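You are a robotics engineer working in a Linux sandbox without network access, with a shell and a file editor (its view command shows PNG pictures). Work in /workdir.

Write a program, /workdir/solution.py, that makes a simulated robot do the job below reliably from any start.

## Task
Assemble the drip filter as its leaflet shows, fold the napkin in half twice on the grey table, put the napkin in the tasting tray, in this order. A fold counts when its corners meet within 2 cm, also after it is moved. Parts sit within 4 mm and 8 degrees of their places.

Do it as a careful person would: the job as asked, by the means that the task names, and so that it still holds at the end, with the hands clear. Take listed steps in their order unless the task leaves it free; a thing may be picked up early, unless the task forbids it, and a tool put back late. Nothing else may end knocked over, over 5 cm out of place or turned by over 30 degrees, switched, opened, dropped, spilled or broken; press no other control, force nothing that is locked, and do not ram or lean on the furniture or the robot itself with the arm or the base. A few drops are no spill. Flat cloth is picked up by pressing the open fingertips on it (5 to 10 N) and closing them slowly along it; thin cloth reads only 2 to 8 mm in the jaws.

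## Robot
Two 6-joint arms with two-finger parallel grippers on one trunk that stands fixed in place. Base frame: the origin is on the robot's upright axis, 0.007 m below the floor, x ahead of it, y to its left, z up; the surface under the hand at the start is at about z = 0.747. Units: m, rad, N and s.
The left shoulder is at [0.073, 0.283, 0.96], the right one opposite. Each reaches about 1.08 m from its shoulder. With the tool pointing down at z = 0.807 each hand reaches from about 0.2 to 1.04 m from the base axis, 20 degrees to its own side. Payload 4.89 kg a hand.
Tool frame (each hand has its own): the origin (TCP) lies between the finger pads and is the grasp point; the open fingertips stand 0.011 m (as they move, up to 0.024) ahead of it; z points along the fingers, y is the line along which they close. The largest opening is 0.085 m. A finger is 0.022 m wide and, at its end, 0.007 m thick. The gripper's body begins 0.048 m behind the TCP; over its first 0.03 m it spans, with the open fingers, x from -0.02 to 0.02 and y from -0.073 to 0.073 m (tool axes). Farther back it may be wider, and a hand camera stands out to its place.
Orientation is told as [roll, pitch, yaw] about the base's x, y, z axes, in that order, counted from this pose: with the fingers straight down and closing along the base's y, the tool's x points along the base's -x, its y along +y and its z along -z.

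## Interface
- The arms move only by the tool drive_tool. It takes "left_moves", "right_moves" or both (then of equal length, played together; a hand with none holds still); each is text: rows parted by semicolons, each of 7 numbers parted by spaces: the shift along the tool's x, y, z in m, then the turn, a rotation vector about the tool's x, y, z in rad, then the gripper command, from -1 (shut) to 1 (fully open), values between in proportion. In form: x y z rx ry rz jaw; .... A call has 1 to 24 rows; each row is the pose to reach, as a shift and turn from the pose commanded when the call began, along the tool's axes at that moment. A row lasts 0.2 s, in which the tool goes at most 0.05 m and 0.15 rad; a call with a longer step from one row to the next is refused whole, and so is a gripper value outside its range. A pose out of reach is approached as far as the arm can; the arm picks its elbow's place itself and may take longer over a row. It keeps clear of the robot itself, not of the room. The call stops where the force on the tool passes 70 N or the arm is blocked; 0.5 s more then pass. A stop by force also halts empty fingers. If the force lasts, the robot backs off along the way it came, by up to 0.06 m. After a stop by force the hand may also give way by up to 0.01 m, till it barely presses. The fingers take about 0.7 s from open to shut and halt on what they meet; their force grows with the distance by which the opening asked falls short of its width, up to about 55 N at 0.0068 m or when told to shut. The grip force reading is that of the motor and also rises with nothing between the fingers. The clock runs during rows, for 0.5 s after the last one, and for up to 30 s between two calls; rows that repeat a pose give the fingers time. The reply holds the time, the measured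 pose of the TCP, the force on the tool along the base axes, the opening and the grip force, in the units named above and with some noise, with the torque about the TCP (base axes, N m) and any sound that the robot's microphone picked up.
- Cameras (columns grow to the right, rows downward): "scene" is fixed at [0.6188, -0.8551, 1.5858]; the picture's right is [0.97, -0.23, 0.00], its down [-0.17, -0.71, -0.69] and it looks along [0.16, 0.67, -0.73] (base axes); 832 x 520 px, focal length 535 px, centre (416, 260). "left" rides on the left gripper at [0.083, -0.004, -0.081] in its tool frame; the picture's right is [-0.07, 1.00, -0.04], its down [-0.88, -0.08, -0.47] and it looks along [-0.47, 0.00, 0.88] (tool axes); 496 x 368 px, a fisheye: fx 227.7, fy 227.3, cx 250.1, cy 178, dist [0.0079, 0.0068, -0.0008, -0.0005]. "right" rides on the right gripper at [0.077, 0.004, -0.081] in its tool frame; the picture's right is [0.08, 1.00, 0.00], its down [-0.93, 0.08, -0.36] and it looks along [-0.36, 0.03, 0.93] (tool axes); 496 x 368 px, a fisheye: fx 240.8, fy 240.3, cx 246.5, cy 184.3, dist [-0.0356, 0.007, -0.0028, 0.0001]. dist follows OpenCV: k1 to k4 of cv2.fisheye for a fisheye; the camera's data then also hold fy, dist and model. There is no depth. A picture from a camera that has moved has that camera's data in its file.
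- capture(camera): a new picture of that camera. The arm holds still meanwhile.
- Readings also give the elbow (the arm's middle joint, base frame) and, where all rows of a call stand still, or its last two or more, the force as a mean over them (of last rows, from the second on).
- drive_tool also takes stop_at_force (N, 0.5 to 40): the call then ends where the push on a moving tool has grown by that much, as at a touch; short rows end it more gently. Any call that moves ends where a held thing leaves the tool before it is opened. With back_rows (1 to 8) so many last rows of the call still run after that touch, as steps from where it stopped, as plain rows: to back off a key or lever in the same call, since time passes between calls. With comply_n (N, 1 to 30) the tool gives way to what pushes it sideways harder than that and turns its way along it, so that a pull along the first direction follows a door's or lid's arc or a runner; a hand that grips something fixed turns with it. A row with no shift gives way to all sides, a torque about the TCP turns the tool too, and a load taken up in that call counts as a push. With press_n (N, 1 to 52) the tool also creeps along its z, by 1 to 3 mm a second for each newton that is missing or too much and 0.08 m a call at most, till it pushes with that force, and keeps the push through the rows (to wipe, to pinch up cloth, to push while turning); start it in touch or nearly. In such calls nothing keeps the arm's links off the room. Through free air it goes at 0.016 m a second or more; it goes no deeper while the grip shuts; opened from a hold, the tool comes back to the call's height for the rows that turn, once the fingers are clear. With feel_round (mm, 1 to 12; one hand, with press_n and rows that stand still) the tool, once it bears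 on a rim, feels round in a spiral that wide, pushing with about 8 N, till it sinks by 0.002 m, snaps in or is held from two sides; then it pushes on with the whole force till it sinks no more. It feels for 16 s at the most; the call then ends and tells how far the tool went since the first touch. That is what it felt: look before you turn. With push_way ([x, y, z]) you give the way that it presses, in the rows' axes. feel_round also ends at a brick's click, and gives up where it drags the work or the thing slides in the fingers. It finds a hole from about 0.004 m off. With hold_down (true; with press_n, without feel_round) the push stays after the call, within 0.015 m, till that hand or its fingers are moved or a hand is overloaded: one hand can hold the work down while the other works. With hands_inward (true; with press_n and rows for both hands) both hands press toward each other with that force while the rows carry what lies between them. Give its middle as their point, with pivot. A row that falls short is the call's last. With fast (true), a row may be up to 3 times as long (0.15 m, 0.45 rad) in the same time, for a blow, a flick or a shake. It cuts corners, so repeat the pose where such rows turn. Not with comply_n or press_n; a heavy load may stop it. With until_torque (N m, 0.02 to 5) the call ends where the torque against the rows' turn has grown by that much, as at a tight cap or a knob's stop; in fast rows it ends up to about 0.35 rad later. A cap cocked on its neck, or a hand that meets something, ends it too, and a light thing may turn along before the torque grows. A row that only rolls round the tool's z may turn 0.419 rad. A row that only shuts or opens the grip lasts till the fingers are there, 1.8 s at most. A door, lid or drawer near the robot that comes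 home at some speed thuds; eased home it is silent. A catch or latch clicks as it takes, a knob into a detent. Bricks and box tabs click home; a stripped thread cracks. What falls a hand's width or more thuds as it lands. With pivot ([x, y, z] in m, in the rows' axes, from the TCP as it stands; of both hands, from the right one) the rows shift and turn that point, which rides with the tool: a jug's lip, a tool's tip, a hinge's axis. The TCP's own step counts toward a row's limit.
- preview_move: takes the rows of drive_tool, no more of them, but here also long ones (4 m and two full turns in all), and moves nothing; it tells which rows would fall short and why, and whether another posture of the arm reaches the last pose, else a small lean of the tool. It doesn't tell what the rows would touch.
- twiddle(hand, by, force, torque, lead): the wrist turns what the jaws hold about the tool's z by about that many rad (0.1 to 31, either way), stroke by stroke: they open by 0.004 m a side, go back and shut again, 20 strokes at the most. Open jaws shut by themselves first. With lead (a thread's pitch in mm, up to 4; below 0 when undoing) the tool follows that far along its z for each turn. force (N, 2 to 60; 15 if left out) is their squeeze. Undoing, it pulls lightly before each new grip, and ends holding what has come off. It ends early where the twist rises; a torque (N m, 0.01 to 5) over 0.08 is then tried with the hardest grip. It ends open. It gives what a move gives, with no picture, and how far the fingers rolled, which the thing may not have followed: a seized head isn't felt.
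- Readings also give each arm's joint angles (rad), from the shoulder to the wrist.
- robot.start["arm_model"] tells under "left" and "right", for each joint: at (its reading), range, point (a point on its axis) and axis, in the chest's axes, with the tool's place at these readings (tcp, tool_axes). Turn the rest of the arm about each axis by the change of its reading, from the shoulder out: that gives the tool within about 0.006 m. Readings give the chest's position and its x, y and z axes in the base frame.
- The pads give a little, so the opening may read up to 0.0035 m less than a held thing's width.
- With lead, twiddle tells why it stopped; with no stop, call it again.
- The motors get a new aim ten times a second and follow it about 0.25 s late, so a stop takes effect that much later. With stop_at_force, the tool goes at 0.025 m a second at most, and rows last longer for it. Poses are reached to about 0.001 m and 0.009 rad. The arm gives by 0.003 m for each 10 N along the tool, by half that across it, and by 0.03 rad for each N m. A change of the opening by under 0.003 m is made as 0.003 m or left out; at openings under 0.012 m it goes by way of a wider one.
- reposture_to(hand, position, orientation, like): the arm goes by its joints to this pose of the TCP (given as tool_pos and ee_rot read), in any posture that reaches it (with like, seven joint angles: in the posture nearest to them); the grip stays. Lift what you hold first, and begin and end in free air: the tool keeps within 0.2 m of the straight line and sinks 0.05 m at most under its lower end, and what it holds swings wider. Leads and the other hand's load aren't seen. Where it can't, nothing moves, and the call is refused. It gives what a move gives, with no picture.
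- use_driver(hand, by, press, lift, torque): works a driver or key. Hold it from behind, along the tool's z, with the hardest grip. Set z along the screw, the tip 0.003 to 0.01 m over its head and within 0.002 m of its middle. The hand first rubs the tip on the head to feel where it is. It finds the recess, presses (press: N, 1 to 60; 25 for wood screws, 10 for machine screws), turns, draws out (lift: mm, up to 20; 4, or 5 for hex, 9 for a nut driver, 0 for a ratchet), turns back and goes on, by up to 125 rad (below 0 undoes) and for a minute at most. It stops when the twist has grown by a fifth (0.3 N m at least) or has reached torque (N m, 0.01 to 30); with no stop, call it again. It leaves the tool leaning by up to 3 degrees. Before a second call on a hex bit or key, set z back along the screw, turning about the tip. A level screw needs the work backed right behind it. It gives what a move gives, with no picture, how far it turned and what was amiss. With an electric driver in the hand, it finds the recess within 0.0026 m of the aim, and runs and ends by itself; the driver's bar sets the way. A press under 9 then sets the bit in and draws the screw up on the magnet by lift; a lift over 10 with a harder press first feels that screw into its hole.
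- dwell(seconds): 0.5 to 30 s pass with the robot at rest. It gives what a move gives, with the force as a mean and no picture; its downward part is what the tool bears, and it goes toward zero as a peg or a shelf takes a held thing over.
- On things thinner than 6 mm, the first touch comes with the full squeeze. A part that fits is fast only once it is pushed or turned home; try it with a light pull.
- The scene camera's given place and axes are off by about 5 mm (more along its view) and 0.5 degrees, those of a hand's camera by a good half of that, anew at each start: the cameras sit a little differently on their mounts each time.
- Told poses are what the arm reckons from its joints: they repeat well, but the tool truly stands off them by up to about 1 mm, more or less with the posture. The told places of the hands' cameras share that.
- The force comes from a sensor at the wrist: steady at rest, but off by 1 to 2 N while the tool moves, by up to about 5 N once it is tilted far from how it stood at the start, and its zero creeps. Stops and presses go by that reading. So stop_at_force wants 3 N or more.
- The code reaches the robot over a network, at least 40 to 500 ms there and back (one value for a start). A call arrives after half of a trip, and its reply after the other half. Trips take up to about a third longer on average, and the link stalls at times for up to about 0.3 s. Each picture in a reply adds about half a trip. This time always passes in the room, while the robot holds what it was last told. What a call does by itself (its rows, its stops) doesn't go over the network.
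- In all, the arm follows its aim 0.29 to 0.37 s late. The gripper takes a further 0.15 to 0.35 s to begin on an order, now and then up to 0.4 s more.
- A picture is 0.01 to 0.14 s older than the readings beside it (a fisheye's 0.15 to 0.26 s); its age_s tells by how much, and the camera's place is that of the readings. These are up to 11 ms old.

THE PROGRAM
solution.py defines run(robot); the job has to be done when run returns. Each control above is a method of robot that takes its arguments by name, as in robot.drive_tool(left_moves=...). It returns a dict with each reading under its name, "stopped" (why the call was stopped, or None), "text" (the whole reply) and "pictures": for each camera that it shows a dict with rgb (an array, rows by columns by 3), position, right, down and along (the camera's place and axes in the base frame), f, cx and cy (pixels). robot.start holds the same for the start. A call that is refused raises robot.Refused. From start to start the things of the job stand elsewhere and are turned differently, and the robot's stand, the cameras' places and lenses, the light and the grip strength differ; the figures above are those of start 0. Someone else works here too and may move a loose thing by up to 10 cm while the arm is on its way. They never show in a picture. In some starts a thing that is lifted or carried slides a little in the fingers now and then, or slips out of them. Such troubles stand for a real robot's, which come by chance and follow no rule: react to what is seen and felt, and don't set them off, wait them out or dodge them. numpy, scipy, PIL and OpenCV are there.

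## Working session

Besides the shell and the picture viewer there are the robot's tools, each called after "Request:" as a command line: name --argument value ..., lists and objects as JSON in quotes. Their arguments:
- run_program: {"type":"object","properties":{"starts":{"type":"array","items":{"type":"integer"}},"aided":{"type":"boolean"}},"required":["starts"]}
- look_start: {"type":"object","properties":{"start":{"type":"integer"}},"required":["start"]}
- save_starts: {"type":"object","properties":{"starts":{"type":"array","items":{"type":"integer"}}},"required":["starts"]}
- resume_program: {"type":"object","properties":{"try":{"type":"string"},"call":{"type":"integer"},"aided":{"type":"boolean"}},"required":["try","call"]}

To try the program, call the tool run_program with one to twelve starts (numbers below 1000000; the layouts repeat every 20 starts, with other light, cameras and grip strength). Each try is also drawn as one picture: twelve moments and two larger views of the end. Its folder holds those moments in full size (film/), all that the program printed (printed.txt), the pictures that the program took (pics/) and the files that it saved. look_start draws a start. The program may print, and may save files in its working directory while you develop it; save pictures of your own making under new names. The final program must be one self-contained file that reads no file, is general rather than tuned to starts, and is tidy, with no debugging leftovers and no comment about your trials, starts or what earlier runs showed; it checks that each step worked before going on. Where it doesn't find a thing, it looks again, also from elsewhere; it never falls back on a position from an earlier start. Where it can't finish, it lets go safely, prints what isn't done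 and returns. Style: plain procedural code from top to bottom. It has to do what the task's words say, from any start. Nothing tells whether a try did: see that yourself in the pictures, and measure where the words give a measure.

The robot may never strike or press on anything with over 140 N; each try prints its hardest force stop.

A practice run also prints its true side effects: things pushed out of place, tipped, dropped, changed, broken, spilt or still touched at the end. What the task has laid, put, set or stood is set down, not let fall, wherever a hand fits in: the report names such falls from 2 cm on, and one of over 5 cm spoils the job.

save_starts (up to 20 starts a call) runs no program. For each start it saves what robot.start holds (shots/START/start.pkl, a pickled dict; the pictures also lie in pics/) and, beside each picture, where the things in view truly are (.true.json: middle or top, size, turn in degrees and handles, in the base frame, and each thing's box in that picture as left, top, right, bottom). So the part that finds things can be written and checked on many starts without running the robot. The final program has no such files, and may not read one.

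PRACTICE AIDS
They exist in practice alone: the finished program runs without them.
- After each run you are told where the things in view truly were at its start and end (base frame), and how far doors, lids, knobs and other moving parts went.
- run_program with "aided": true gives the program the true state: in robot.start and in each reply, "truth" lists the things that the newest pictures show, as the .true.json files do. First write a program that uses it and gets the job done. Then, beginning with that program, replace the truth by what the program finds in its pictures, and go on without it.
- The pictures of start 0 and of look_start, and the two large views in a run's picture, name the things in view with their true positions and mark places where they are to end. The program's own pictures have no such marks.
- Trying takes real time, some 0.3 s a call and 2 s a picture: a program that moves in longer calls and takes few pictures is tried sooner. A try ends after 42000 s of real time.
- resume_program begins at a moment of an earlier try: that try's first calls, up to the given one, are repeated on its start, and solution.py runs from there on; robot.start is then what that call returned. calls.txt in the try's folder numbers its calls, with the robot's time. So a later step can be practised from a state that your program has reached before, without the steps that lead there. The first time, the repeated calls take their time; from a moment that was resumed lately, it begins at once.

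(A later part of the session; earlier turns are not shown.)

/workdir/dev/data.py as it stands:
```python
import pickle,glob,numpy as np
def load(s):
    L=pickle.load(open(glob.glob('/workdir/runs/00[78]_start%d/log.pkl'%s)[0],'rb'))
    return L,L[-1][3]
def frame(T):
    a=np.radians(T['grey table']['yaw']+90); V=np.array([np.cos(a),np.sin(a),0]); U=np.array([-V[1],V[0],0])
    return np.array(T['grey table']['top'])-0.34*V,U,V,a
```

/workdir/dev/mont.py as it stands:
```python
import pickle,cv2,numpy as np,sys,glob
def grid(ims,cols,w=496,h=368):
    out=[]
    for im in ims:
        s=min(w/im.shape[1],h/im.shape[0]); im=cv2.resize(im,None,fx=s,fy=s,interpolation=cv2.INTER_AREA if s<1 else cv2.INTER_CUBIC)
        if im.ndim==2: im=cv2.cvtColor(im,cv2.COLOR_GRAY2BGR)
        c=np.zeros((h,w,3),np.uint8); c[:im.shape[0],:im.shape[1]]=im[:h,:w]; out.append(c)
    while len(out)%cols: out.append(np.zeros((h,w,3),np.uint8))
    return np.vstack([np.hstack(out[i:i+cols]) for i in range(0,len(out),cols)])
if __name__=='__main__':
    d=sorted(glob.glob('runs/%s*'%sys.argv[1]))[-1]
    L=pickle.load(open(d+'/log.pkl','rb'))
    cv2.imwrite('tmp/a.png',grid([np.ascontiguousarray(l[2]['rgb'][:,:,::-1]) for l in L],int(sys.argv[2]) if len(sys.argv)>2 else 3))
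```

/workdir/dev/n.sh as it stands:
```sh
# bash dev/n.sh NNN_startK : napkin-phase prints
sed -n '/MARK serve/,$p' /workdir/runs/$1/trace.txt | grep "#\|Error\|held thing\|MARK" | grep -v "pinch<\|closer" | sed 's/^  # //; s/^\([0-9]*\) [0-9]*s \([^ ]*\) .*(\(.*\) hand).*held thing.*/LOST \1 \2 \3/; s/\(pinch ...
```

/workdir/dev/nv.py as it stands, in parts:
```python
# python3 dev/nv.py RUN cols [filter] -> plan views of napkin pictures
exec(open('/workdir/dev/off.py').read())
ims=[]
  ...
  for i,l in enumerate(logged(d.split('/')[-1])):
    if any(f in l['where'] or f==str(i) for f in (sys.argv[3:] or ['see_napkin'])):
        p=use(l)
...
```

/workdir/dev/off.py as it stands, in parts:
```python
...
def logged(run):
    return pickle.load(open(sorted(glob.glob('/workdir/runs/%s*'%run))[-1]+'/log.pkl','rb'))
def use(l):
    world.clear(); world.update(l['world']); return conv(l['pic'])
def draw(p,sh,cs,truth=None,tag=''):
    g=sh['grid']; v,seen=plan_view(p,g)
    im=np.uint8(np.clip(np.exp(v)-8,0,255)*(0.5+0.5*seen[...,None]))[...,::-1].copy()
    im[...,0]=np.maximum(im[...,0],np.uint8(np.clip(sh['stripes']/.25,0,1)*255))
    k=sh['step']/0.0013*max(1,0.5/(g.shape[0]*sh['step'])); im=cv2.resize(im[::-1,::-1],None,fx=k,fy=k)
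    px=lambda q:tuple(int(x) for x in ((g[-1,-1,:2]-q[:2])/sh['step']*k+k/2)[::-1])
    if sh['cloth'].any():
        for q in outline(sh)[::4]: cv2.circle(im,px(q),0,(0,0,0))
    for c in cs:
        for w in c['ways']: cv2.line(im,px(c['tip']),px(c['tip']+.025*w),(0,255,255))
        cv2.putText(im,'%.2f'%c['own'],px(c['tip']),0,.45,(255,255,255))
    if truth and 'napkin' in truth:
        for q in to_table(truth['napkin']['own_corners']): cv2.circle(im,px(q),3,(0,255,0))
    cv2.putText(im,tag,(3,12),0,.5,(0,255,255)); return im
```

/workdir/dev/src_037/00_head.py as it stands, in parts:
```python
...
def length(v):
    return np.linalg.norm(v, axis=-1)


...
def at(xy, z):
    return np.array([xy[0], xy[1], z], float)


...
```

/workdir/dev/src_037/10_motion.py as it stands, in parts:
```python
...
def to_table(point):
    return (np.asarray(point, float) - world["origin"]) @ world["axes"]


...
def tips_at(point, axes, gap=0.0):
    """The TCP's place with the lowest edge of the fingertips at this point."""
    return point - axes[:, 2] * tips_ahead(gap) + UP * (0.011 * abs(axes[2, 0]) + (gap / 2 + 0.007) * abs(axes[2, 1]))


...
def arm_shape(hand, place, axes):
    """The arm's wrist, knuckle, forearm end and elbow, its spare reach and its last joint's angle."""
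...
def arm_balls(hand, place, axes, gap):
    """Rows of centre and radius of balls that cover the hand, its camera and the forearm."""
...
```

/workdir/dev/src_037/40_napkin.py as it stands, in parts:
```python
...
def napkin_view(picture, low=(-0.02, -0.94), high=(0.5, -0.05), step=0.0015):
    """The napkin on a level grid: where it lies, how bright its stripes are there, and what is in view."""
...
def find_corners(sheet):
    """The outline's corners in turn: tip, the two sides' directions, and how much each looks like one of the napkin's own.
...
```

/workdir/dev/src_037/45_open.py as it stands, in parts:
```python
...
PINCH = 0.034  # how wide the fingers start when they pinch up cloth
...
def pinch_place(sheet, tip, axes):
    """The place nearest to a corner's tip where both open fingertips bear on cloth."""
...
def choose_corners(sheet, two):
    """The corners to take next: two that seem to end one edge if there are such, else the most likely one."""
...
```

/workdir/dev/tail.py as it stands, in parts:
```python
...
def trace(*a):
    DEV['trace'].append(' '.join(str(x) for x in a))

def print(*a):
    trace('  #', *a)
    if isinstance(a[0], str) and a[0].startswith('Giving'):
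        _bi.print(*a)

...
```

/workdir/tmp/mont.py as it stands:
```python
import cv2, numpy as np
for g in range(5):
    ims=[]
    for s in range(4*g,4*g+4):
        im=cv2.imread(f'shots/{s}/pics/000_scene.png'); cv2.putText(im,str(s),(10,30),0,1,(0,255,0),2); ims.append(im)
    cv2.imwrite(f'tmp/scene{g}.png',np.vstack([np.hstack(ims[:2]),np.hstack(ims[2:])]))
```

View /workdir/tmp/a.png

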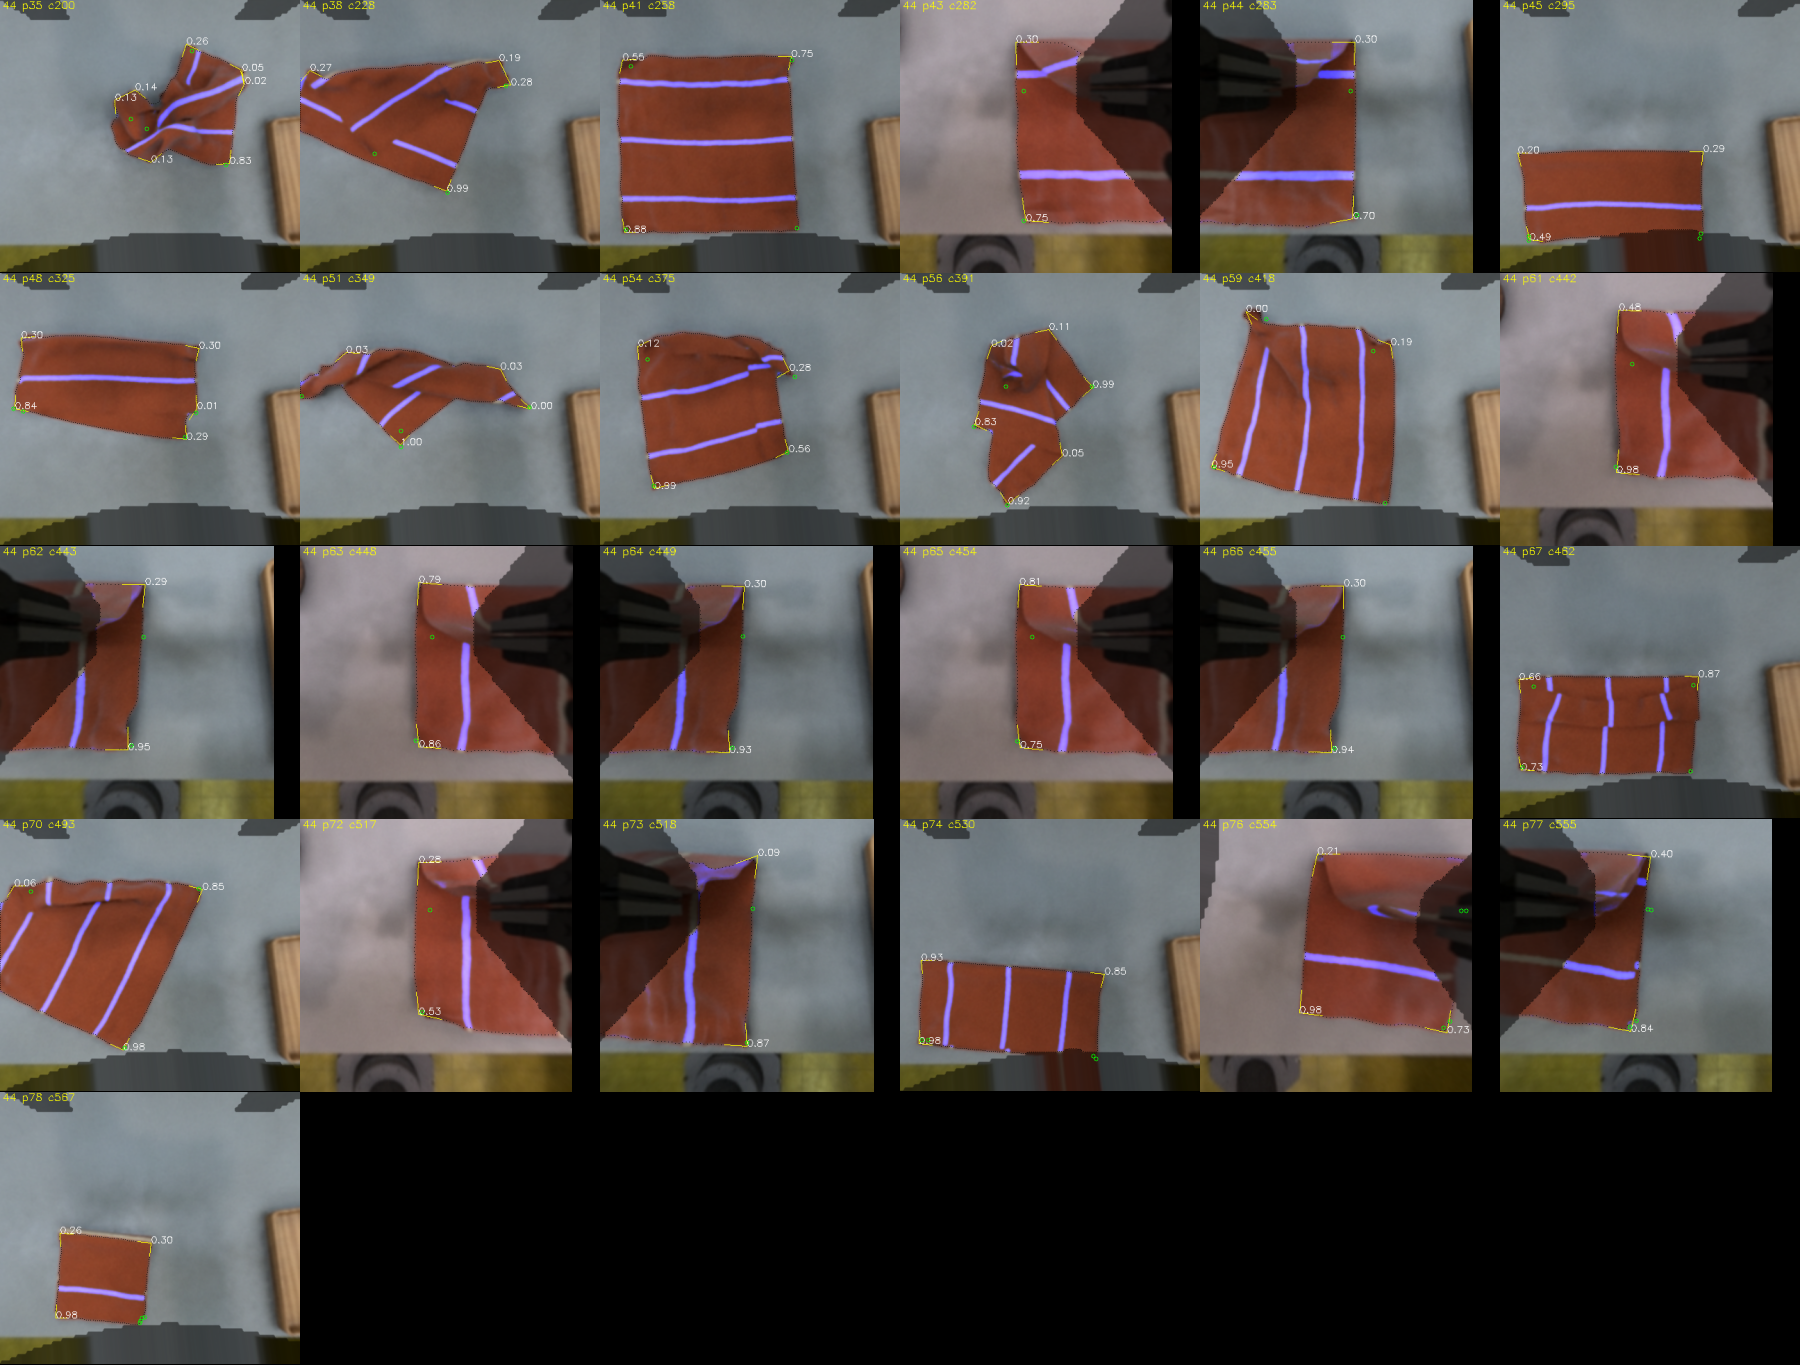

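```bash
cd /workdir && cat > dev/lv.py <<'E'
# python3 dev/lv.py cols RUN_startK... -> the views before each lay_out, with pinch places (R,L) and true corners
exec(open('/workdir/dev/off.py').read())
import re
ims=[]
for a in sys.argv[2:]:
 for d in sorted(glob.glob('/workdir/runs/%s*'%a)):
  tr=open(d+'/trace.txt').read(); after=False
  for i,l in enumerate(logged(d.split('/')[-1])):
    if 'see_napkin' not in l['where']: continue
    m=re.search(r'MARK lay_out\d+ %d .*?(?=MARK)'%l['call'],tr,re.S)
    if not (m or after): continue
    after=bool(m); p=use(l); sh=napkin_view(p,(-0.02,-0.68),(0.47,-0.15))
    if sh['area']<.004: continue
    im=draw(p,sh,find_corners(sh),None,'%s p%d %s'%(d.split('start')[-1],i,' '.join(re.findall(r'stretch \S+ -> (\S+)',m[0])+re.findall(r'carry_edge.*\((\w+) hand.*held thing',m[0])) if m else ''))
    g=sh['grid']; k=im.shape[0]/g.shape[0]; px=lambda q:tuple(int(x) for x in ((g[-1,-1,:2]-q[:2])/sh['step']*k)[::-1])
    if l['truth']:
      for n,q in enumerate(to_table(l['truth']['napkin']['own_corners'])): cv2.circle(im,px(q),4,(0,255,0) if n%2 else (255,255,0),-1)
    for h,x,y in re.findall(r'(\w)\w+ pinch \[ *(\S+) +(\S+) *\]',m[0]) if m else (): cv2.putText(im,h.upper(),tuple(np.add(px(np.array([float(x),float(y.strip(']'))])),(-6,6))),0,.6,(255,255,255),2)
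    ims.append(im)
cv2.imwrite('/workdir/tmp/a.png',montage(ims,int(sys.argv[1]),290,268))
E
python3 dev/lv.py 6 037_start45 037_start48 037_start47 037_start50 037_start49; bash dev/n.sh 037_start48 | tail -6 | cut -c1-420
```

```text
fold_over0 376;edge .330 straight .990 own 1.00 1.00 ;shut [.001, .001];edge .326 straight 1.000 own 1.00 1.00 ;sides [.323 .158 .324 .157] of .164 .328 area .97;sides [.157 .323 .158 .324] of .164 .328 area .97;
fold_over1 409;edge .159 straight 1.000 own 1.00 1.00 ;shut [.002, .002];edge .168 straight 1.000 own 1.00 1.00 ;sides [.161 .159 .163 .158] of .164 .164 area .98;
put_in_tray0 442;edge .162 straight 1.000 own 1.00 1.00 ;shut [.004];sides [.193 .165 .187 .164] of .164 .164 area 1.19;sides [.164 .193 .165 .187] of .164 .164 area 1.19;sides [.189 .208 .202 .194] of .164 .164 area 1.56;sides [.194 .189 .208 .202] of .164 .164 area 1.56;edge .189 straight .997 own 1.00 .59 ;
lay_out9 468;area .042 r [ .113 -.729] .97;right pinch 2.0;edge .154 straight .993 own .92 .92 ;
lay_out10 484;area .032 r [ .152 -.467] .75 l [ .201 -.315] 1.00;right pinch .0;right pinch 5.0;left pinch 2.0;stretch .116 -> .130;Giving up: the napkin won't lie neatly;Not done: the napkin doesn't lie folded in the tray.;
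end 514;
```

View /workdir/tmp/a.png

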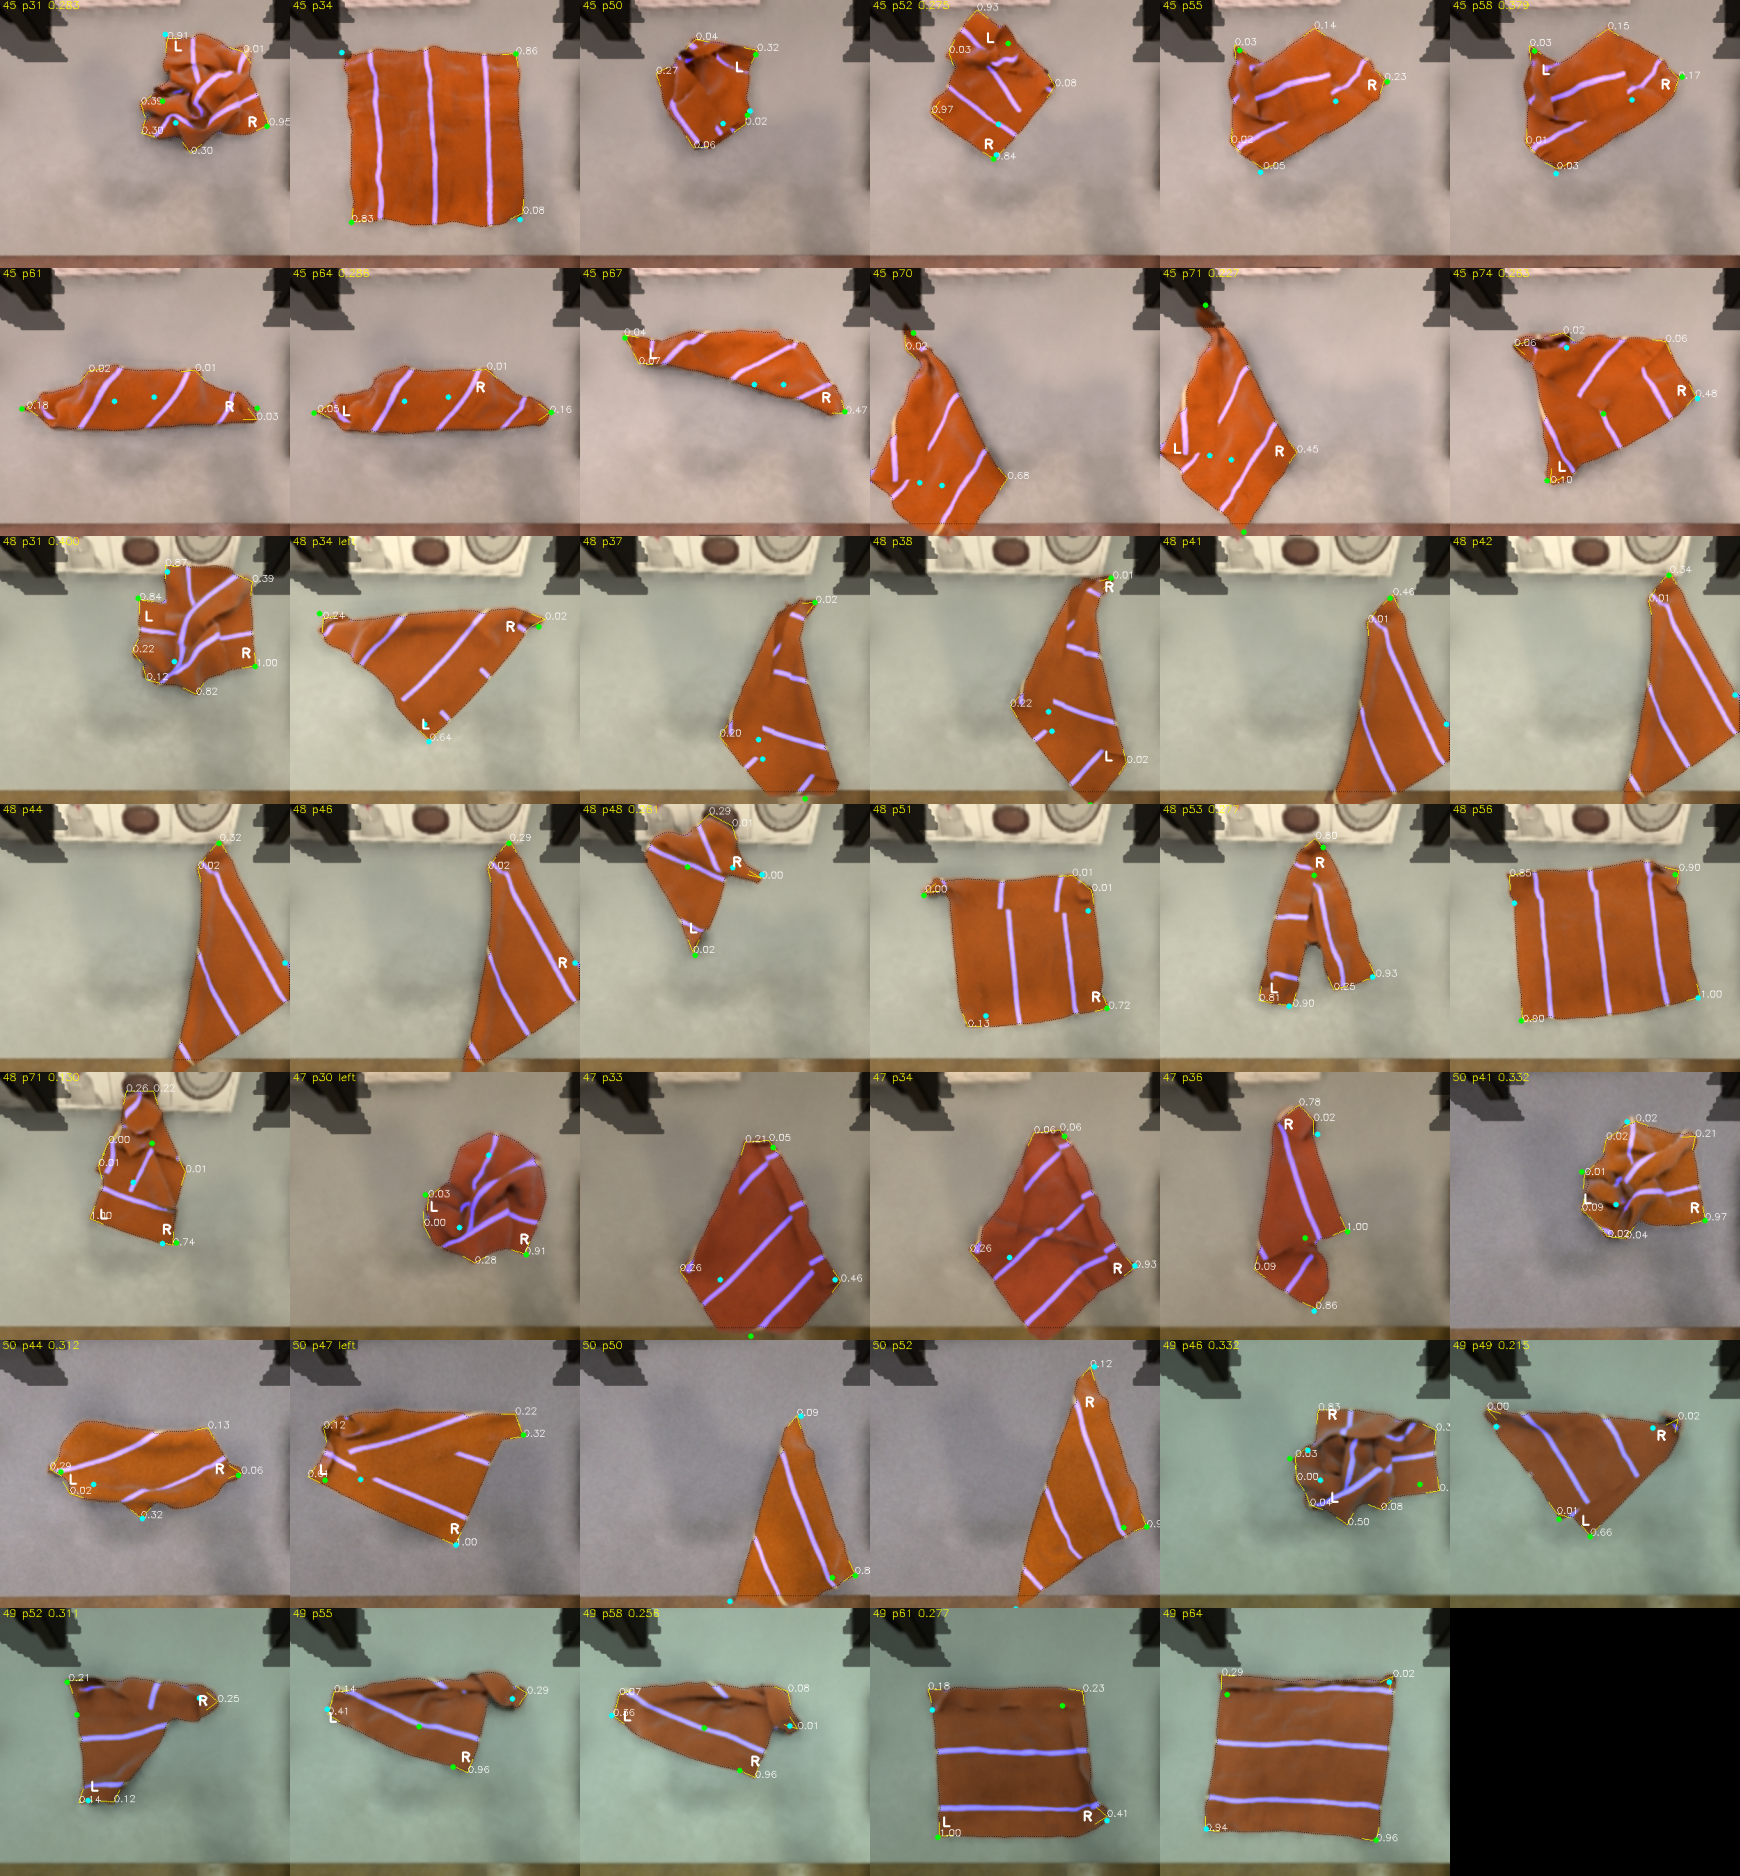

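```bash
cd /workdir && sed -n '213,214p' runs/037_start47/calls.txt | cut -c1-300; for k in 46 47 48 50; do echo == $k; grep -B3 "\(carry_edge\|grip_edge\).*held thing" runs/037_start$k/trace.txt | sed 's/C\[.*\]\]//; s/the held thing.*//' | cut -c1-210; done; grep -B1 "stretch" runs/037*/trace.txt | grep -v "^--" | sed 's/.*carry_edge[^ ]* //; s/C\[.*\]\]//; s/.*# //; s/[LR] \[[^]]*\]//g; s/stopped in row [0-9]*//; s/: the.*//' | paste - - | cut -c1-150
```

```text
213 472.0 s drive_tool
214 477.7 s drive_tool
== 46
160 322s pinch<pinch_corners<lay_out L [ 0.3464 -0.529   0.0264] g0.0007 F[-1.9, 1.7, 8.6]  
  # left pinch [ 0.3483 -0.5372] 0.7
161 326s carry_edge<lift_corners<lay_out L [ 0.2813 -0.4655  0.2538] g0.0005 F[-1.2, 1.1, 0.5] R [ 0.1078 -0.6055  0.2573] g0.0021 F[-0.7, 0.4, -1.7]  
162 328s carry_edge<lift_corners<lay_out L [ 0.1378 -0.3546  0.3164] g0.0000 F[-1.6, 0.6, 0.2] R [ 0.0552 -0.5671  0.3166] g0.0021 F[-1.0, 0.4, -0.5]  stopped in row 9 (left hand): 
--
219 486s grip_edge<fold_over<wrapped L [-0.0061 -0.2273  0.0341] g0.0504 F[4.9, 3.9, 2.6] R [-0.0065 -0.4928  0.0341] g0.0499 F[-0.7, 0.7, -2.4]  
220 489s grip_edge<fold_over<wrapped L [-0.0224 -0.2274  0.0163] g0.0012 F[5.4, 4.0, 3.3] R [-0.0218 -0.4934  0.018 ] g0.0016 F[1.0, 1.7, 2.9]  
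  # shut [0.0016, 0.0012]
221 492s grip_edge<fold_over<wrapped L [ 0.0491 -0.2297  0.2146] g0.0000 F[2.8, 1.8, 1.7] R [ 0.0502 -0.4891  0.2126] g0.0016 F[-0.9, 0.6, -2.2]  stopped in row 10 (left hand): 
== 47
171 346s feel_down<pinch<pinch_corners L [ 0.2236 -0.4083  0.0261] g0.0332 F[0.4, 0.5, 1.4]  stopped in row 6 (left hand): the force on the tool changed by as much as was asked; the commanded pose now lies on t
172 354s pinch<pinch_corners<lay_out L [ 0.2245 -0.4086  0.0269] g0.0049 F[-1.0, 0.9, 7.8]  
  # left pinch [ 0.223  -0.4152] 4.9
173 359s carry_edge<lift_corners<lay_out L [ 0.1002 -0.3477  0.3064] g0.0000 F[0.5, -0.1, 0.4] R [ 0.0764 -0.5348  0.3095] g0.0016 F[0.7, -0.7, 1.1]  stopped in row 16 (left hand): 
== 48
207 389s feel_down<pinch<pinch_corners L [ 0.1248 -0.3997  0.0254] g0.0399 F[0.0, 0.1, 1.2]  stopped in row 3 (left hand): the force on the tool changed by as much as was asked; the commanded pose now lies on t
208 396s pinch<pinch_corners<lay_out L [ 0.1262 -0.4     0.0272] g0.0069 F[-0.4, -0.2, 9.1]  
  # left pinch [ 0.1245 -0.3993] 6.9
209 398s carry_edge<lift_corners<lay_out L [ 0.1253 -0.3994  0.1589] g0.0000 F[-0.4, 0.1, -0.5] R [ 0.3024 -0.5533  0.1635] g0.0020 F[0.9, 0.1, -0.1]  stopped in row 5 (left hand): 
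== 50
320 656s feel_down<pinch<pinch_corners L [ 0.2303 -0.2144  0.0254] g0.0341 F[0.2, 0.0, 0.1]  stopped in row 6 (left hand): the force on the tool changed by as much as was asked; the commanded pose now lies on t
321 669s pinch<pinch_corners<lay_out L [ 0.2307 -0.2145  0.0273] g0.0059 F[0.1, -0.6, 8.3]  
  # left pinch [ 0.2314 -0.2123] 5.9
322 670s carry_edge<lift_corners<lay_out L [ 0.2325 -0.2121  0.1528] g0.0000 F[0.1, 0.1, -0.4] R [ 0.1231 -0.452   0.1547] g0.0012 F[-1.0, -0.3, -0.2]  stopped in row 5 (left hand): 
 g0.0018 F[0.4, -0.8, -0.7]  g0.0021 F[-0.9, 0.9, 0.9]  	stretch 0.176 -> 0.400
 g0.0021 F[0.6, -2.0, -0.9]  g0.0018 F[0.0, 2.4, 1.3]   (left hand)	stretch 0.197 -> 0.229
 g0.0023 F[-0.3, -0.4, 0.0]  g0.0021 F[1.4, 0.2, -0.1]   (right hand)	stretch 0.227 -> 0.272
 g0.0015 F[0.3, -1.5, 0.0]  g0.0015 F[-0.3, 0.8, -1.0]   (left hand)	stretch 0.193 -> 0.283
 g0.0024 F[-0.2, -2.1, 0.3]  g0.0009 F[-0.7, 1.1, -1.8]   (left hand)	stretch 0.130 -> 0.125
 g0.0015 F[-0.2, -1.6, -0.5]  g0.0020 F[0.7, 0.5, -1.0]   (left hand)	stretch 0.194 -> 0.275
 g0.0015 F[0.1, -1.4, -0.5]  g0.0015 F[-0.3, 0.4, -1.4]   (left hand)	stretch 0.218 -> 0.379
 g0.0011 F[0.4, -1.6, -0.1]  g0.0020 F[-0.5, 1.1, -0.4]   (left hand)	stretch 0.248 -> 0.286
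 g0.0035 F[0.7, -1.3, 0.0]  g0.0015 F[-0.8, 1.0, -1.7]   (left hand)	stretch 0.184 -> 0.227
 g0.0015 F[0.5, -1.0, 0.1]  g0.0015 F[-0.8, 0.8, -1.0]   (left hand)	stretch 0.258 -> 0.263
 g0.0021 F[0.3, 0.5, 0.2]  g0.0021 F[-0.2, 0.6, -0.6]   (right hand)	stretch 0.247 -> 0.259
 g0.0021 F[-0.1, -1.4, 0.2]  g0.0005 F[-0.3, 1.9, -0.5]   (left hand)	stretch 0.294 -> 0.309
 g0.0017 F[-0.5, -1.2, -0.4]  g0.0017 F[0.9, 0.8, -0.7]  	stretch 0.188 -> 0.400
 g0.0033 F[-0.2, -0.4, 0.0]  g0.0017 F[1.7, 0.7, -0.3]   (right hand)	stretch 0.143 -> 0.261
 g0.0023 F[-0.1, -1.0, 0.2]  g0.0026 F[0.9, 1.2, 0.1]   (left hand)	stretch 0.244 -> 0.277
 g0.0020 F[-0.5, 0.2, -0.5]  g0.0013 F[1.2, 0.1, 0.5]   (left hand)	stretch 0.116 -> 0.130
 g0.0022 F[-0.1, -1.5, 0.5]  g0.0022 F[0.6, 1.0, 0.0]   (left hand)	stretch 0.151 -> 0.332
 g0.0014 F[0.4, -0.8, 0.3]  g0.0040 F[0.6, 1.1, 0.0]   (left hand)	stretch 0.207 -> 0.215
 g0.0022 F[0.3, -1.9, -0.2]  g0.0029 F[1.1, 2.2, -0.6]   (right hand)	stretch 0.252 -> 0.311
 g0.0014 F[0.0, -1.0, -0.2]  g0.0040 F[0.9, 2.0, -0.6]   (right hand)	stretch 0.244 -> 0.256
 g0.0022 F[-0.1, -0.4, -0.1]  g0.0014 F[0.4, 1.3, -0.3]   (right hand)	stretch 0.258 -> 0.277
 g0.0019 F[-0.3, 0.5, -0.9]  g0.0015 F[-0.6, -0.3, 0.6]   (left hand)	stretch 0.195 -> 0.332
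 g0.0025 F[-0.3, -1.6, -0.3]  g0.0019 F[0.0, 2.4, 0.5]   (right hand)	stretch 0.267 -> 0.312
```

```bash
cd /workdir && cat > tmp/t8.py <<'E'
exec(open('/workdir/dev/off.py').read())
import re
np.set_printoptions(precision=3,suppress=True)
for d in sorted(glob.glob('runs/037*')):
  tr=open(d+'/trace.txt').read()
  for i,l in enumerate(logged(d.split('/')[-1])):
    m=re.search(r'MARK lay_out\d+ %d .*?(?=MARK)'%l['call'],tr,re.S)
    if not m or 'see_napkin' not in l['where'] or len(re.findall(r' [rl] \[',m[0]))<2: continue
    sh=napkin_view(use(l)); plan=choose_corners(sh,True)
    if len(plan)<2: continue
    o=[]
    for z in (.003,.09):
        B={h:arm_balls(h,tips_at(at(pinch_place(sh,c['tip'],ax),z if h=='left' else .003),ax),ax,PINCH) for h,(c,ax) in plan.items()}
        a,b=B['left'],B['right']; g=length(a[:,None,:3]-b[:,:3])-a[:,3:]-b[:,3]; o.append('%.3f %s'%(g.min(),tuple(map(int,np.unravel_index(g.argmin(),g.shape)))))
    if g.min()<.07: print(d[-2:],i,o,'HELD' if 'held up' in m[0] else '',B['left'][0,:3], [round(float(arm_shape(h,B[h][0,:3],ax)[2]),2) for h,(c,ax) in plan.items()])
E
python3 tmp/t8.py
```

```text
41 36 ['0.070 (4, 4)', '0.069 (10, 4)']  [ 0.191 -0.405  0.196] [1.57, -0.51]
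41 39 ['0.082 (4, 4)', '0.064 (4, 12)']  [ 0.144 -0.398  0.204] [2.34, -0.39]
45 47 ['0.019 (4, 4)', '0.046 (9, 4)']  [ 0.166 -0.696  0.2  ] [1.85, -0.67]
45 52 ['0.040 (12, 11)', '0.053 (12, 11)']  [ 0.411 -0.317  0.202] [-1.08, -1.24]
45 71 ['0.030 (4, 4)', '0.061 (4, 11)']  [ 0.144 -0.174  0.204] [1.22, -2.08]
46 46 ['0.017 (11, 4)', '0.029 (12, 11)']  [ 0.318 -0.534  0.191] [0.22, -2.79]
47 30 ['0.037 (4, 4)', '0.067 (4, 11)']  [ 0.224 -0.382  0.202] [1.22, -1.42]
47 36 ['0.022 (4, 12)', '-0.027 (4, 12)'] HELD [ 0.161 -0.47   0.204] [-2.61, 0.9]
48 34 ['0.071 (4, 4)', '0.049 (4, 12)']  [ 0.122 -0.396  0.204] [2.36, -0.27]
48 38 ['0.025 (4, 12)', '0.014 (11, 17)']  [ 0.034 -0.591  0.204] [-2.85, 0.87]
48 48 ['0.017 (4, 4)', '0.000 (4, 12)']  [ 0.227 -0.337  0.202] [1.85, -0.35]
48 53 ['0.022 (11, 12)', '-0.005 (4, 12)']  [ 0.124 -0.362  0.204] [1.86, 0.34]
48 71 ['0.026 (4, 4)', '0.058 (4, 4)']  [ 0.23  -0.315  0.204] [1.34, -1.63]
49 46 ['0.033 (4, 12)', '-0.016 (4, 12)']  [ 0.121 -0.464  0.2  ] [2.94, 0.17]
49 49 ['0.048 (4, 4)', '0.033 (4, 12)']  [ 0.13  -0.389  0.205] [2.45, -0.34]
50 41 ['0.027 (4, 4)', '0.055 (4, 11)']  [ 0.235 -0.398  0.205] [1.76, -1.26]
50 52 ['0.018 (11, 17)', '-0.020 (11, 17)'] HELD [ 0.091 -0.623  0.2  ] [-2.88, 0.71]
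```

```bash
cd /workdir && wc -l src/*.py && cat build.sh && ls dev
```

```text
   60 src/00_head.py
  210 src/10_motion.py
  332 src/20_vision.py
  326 src/30_assembly.py
  104 src/40_napkin.py
  214 src/45_open.py
  179 src/47_fold.py
   35 src/50_main.py
 1460 total
#!/bin/bash
# ./build.sh [dev [experiment.py]]
cd /workdir
cat src/*.py > solution.py
[ -n "$1" ] && cat dev/tail.py >> solution.py
[ -n "$2" ] && cat $2 >> solution.py
python3 -m py_compile solution.py
base0.py
cl.py
data.py
e1.py
e10.py
e11.py
e12.py
e13.py
e2.py
e3.py
e4.py
e5.py
e6.py
e7.py
e8.py
e9.py
ed.py
lay.py
lv.py
mock.py
mont.py
n.sh
nv.py
off.py
old_fold.py
old_fold2.py
p.sh
res.py
show.py
slides.py
snaps.py
src_035
src_036
src_037
stack.py
sum.sh
tail.py
```

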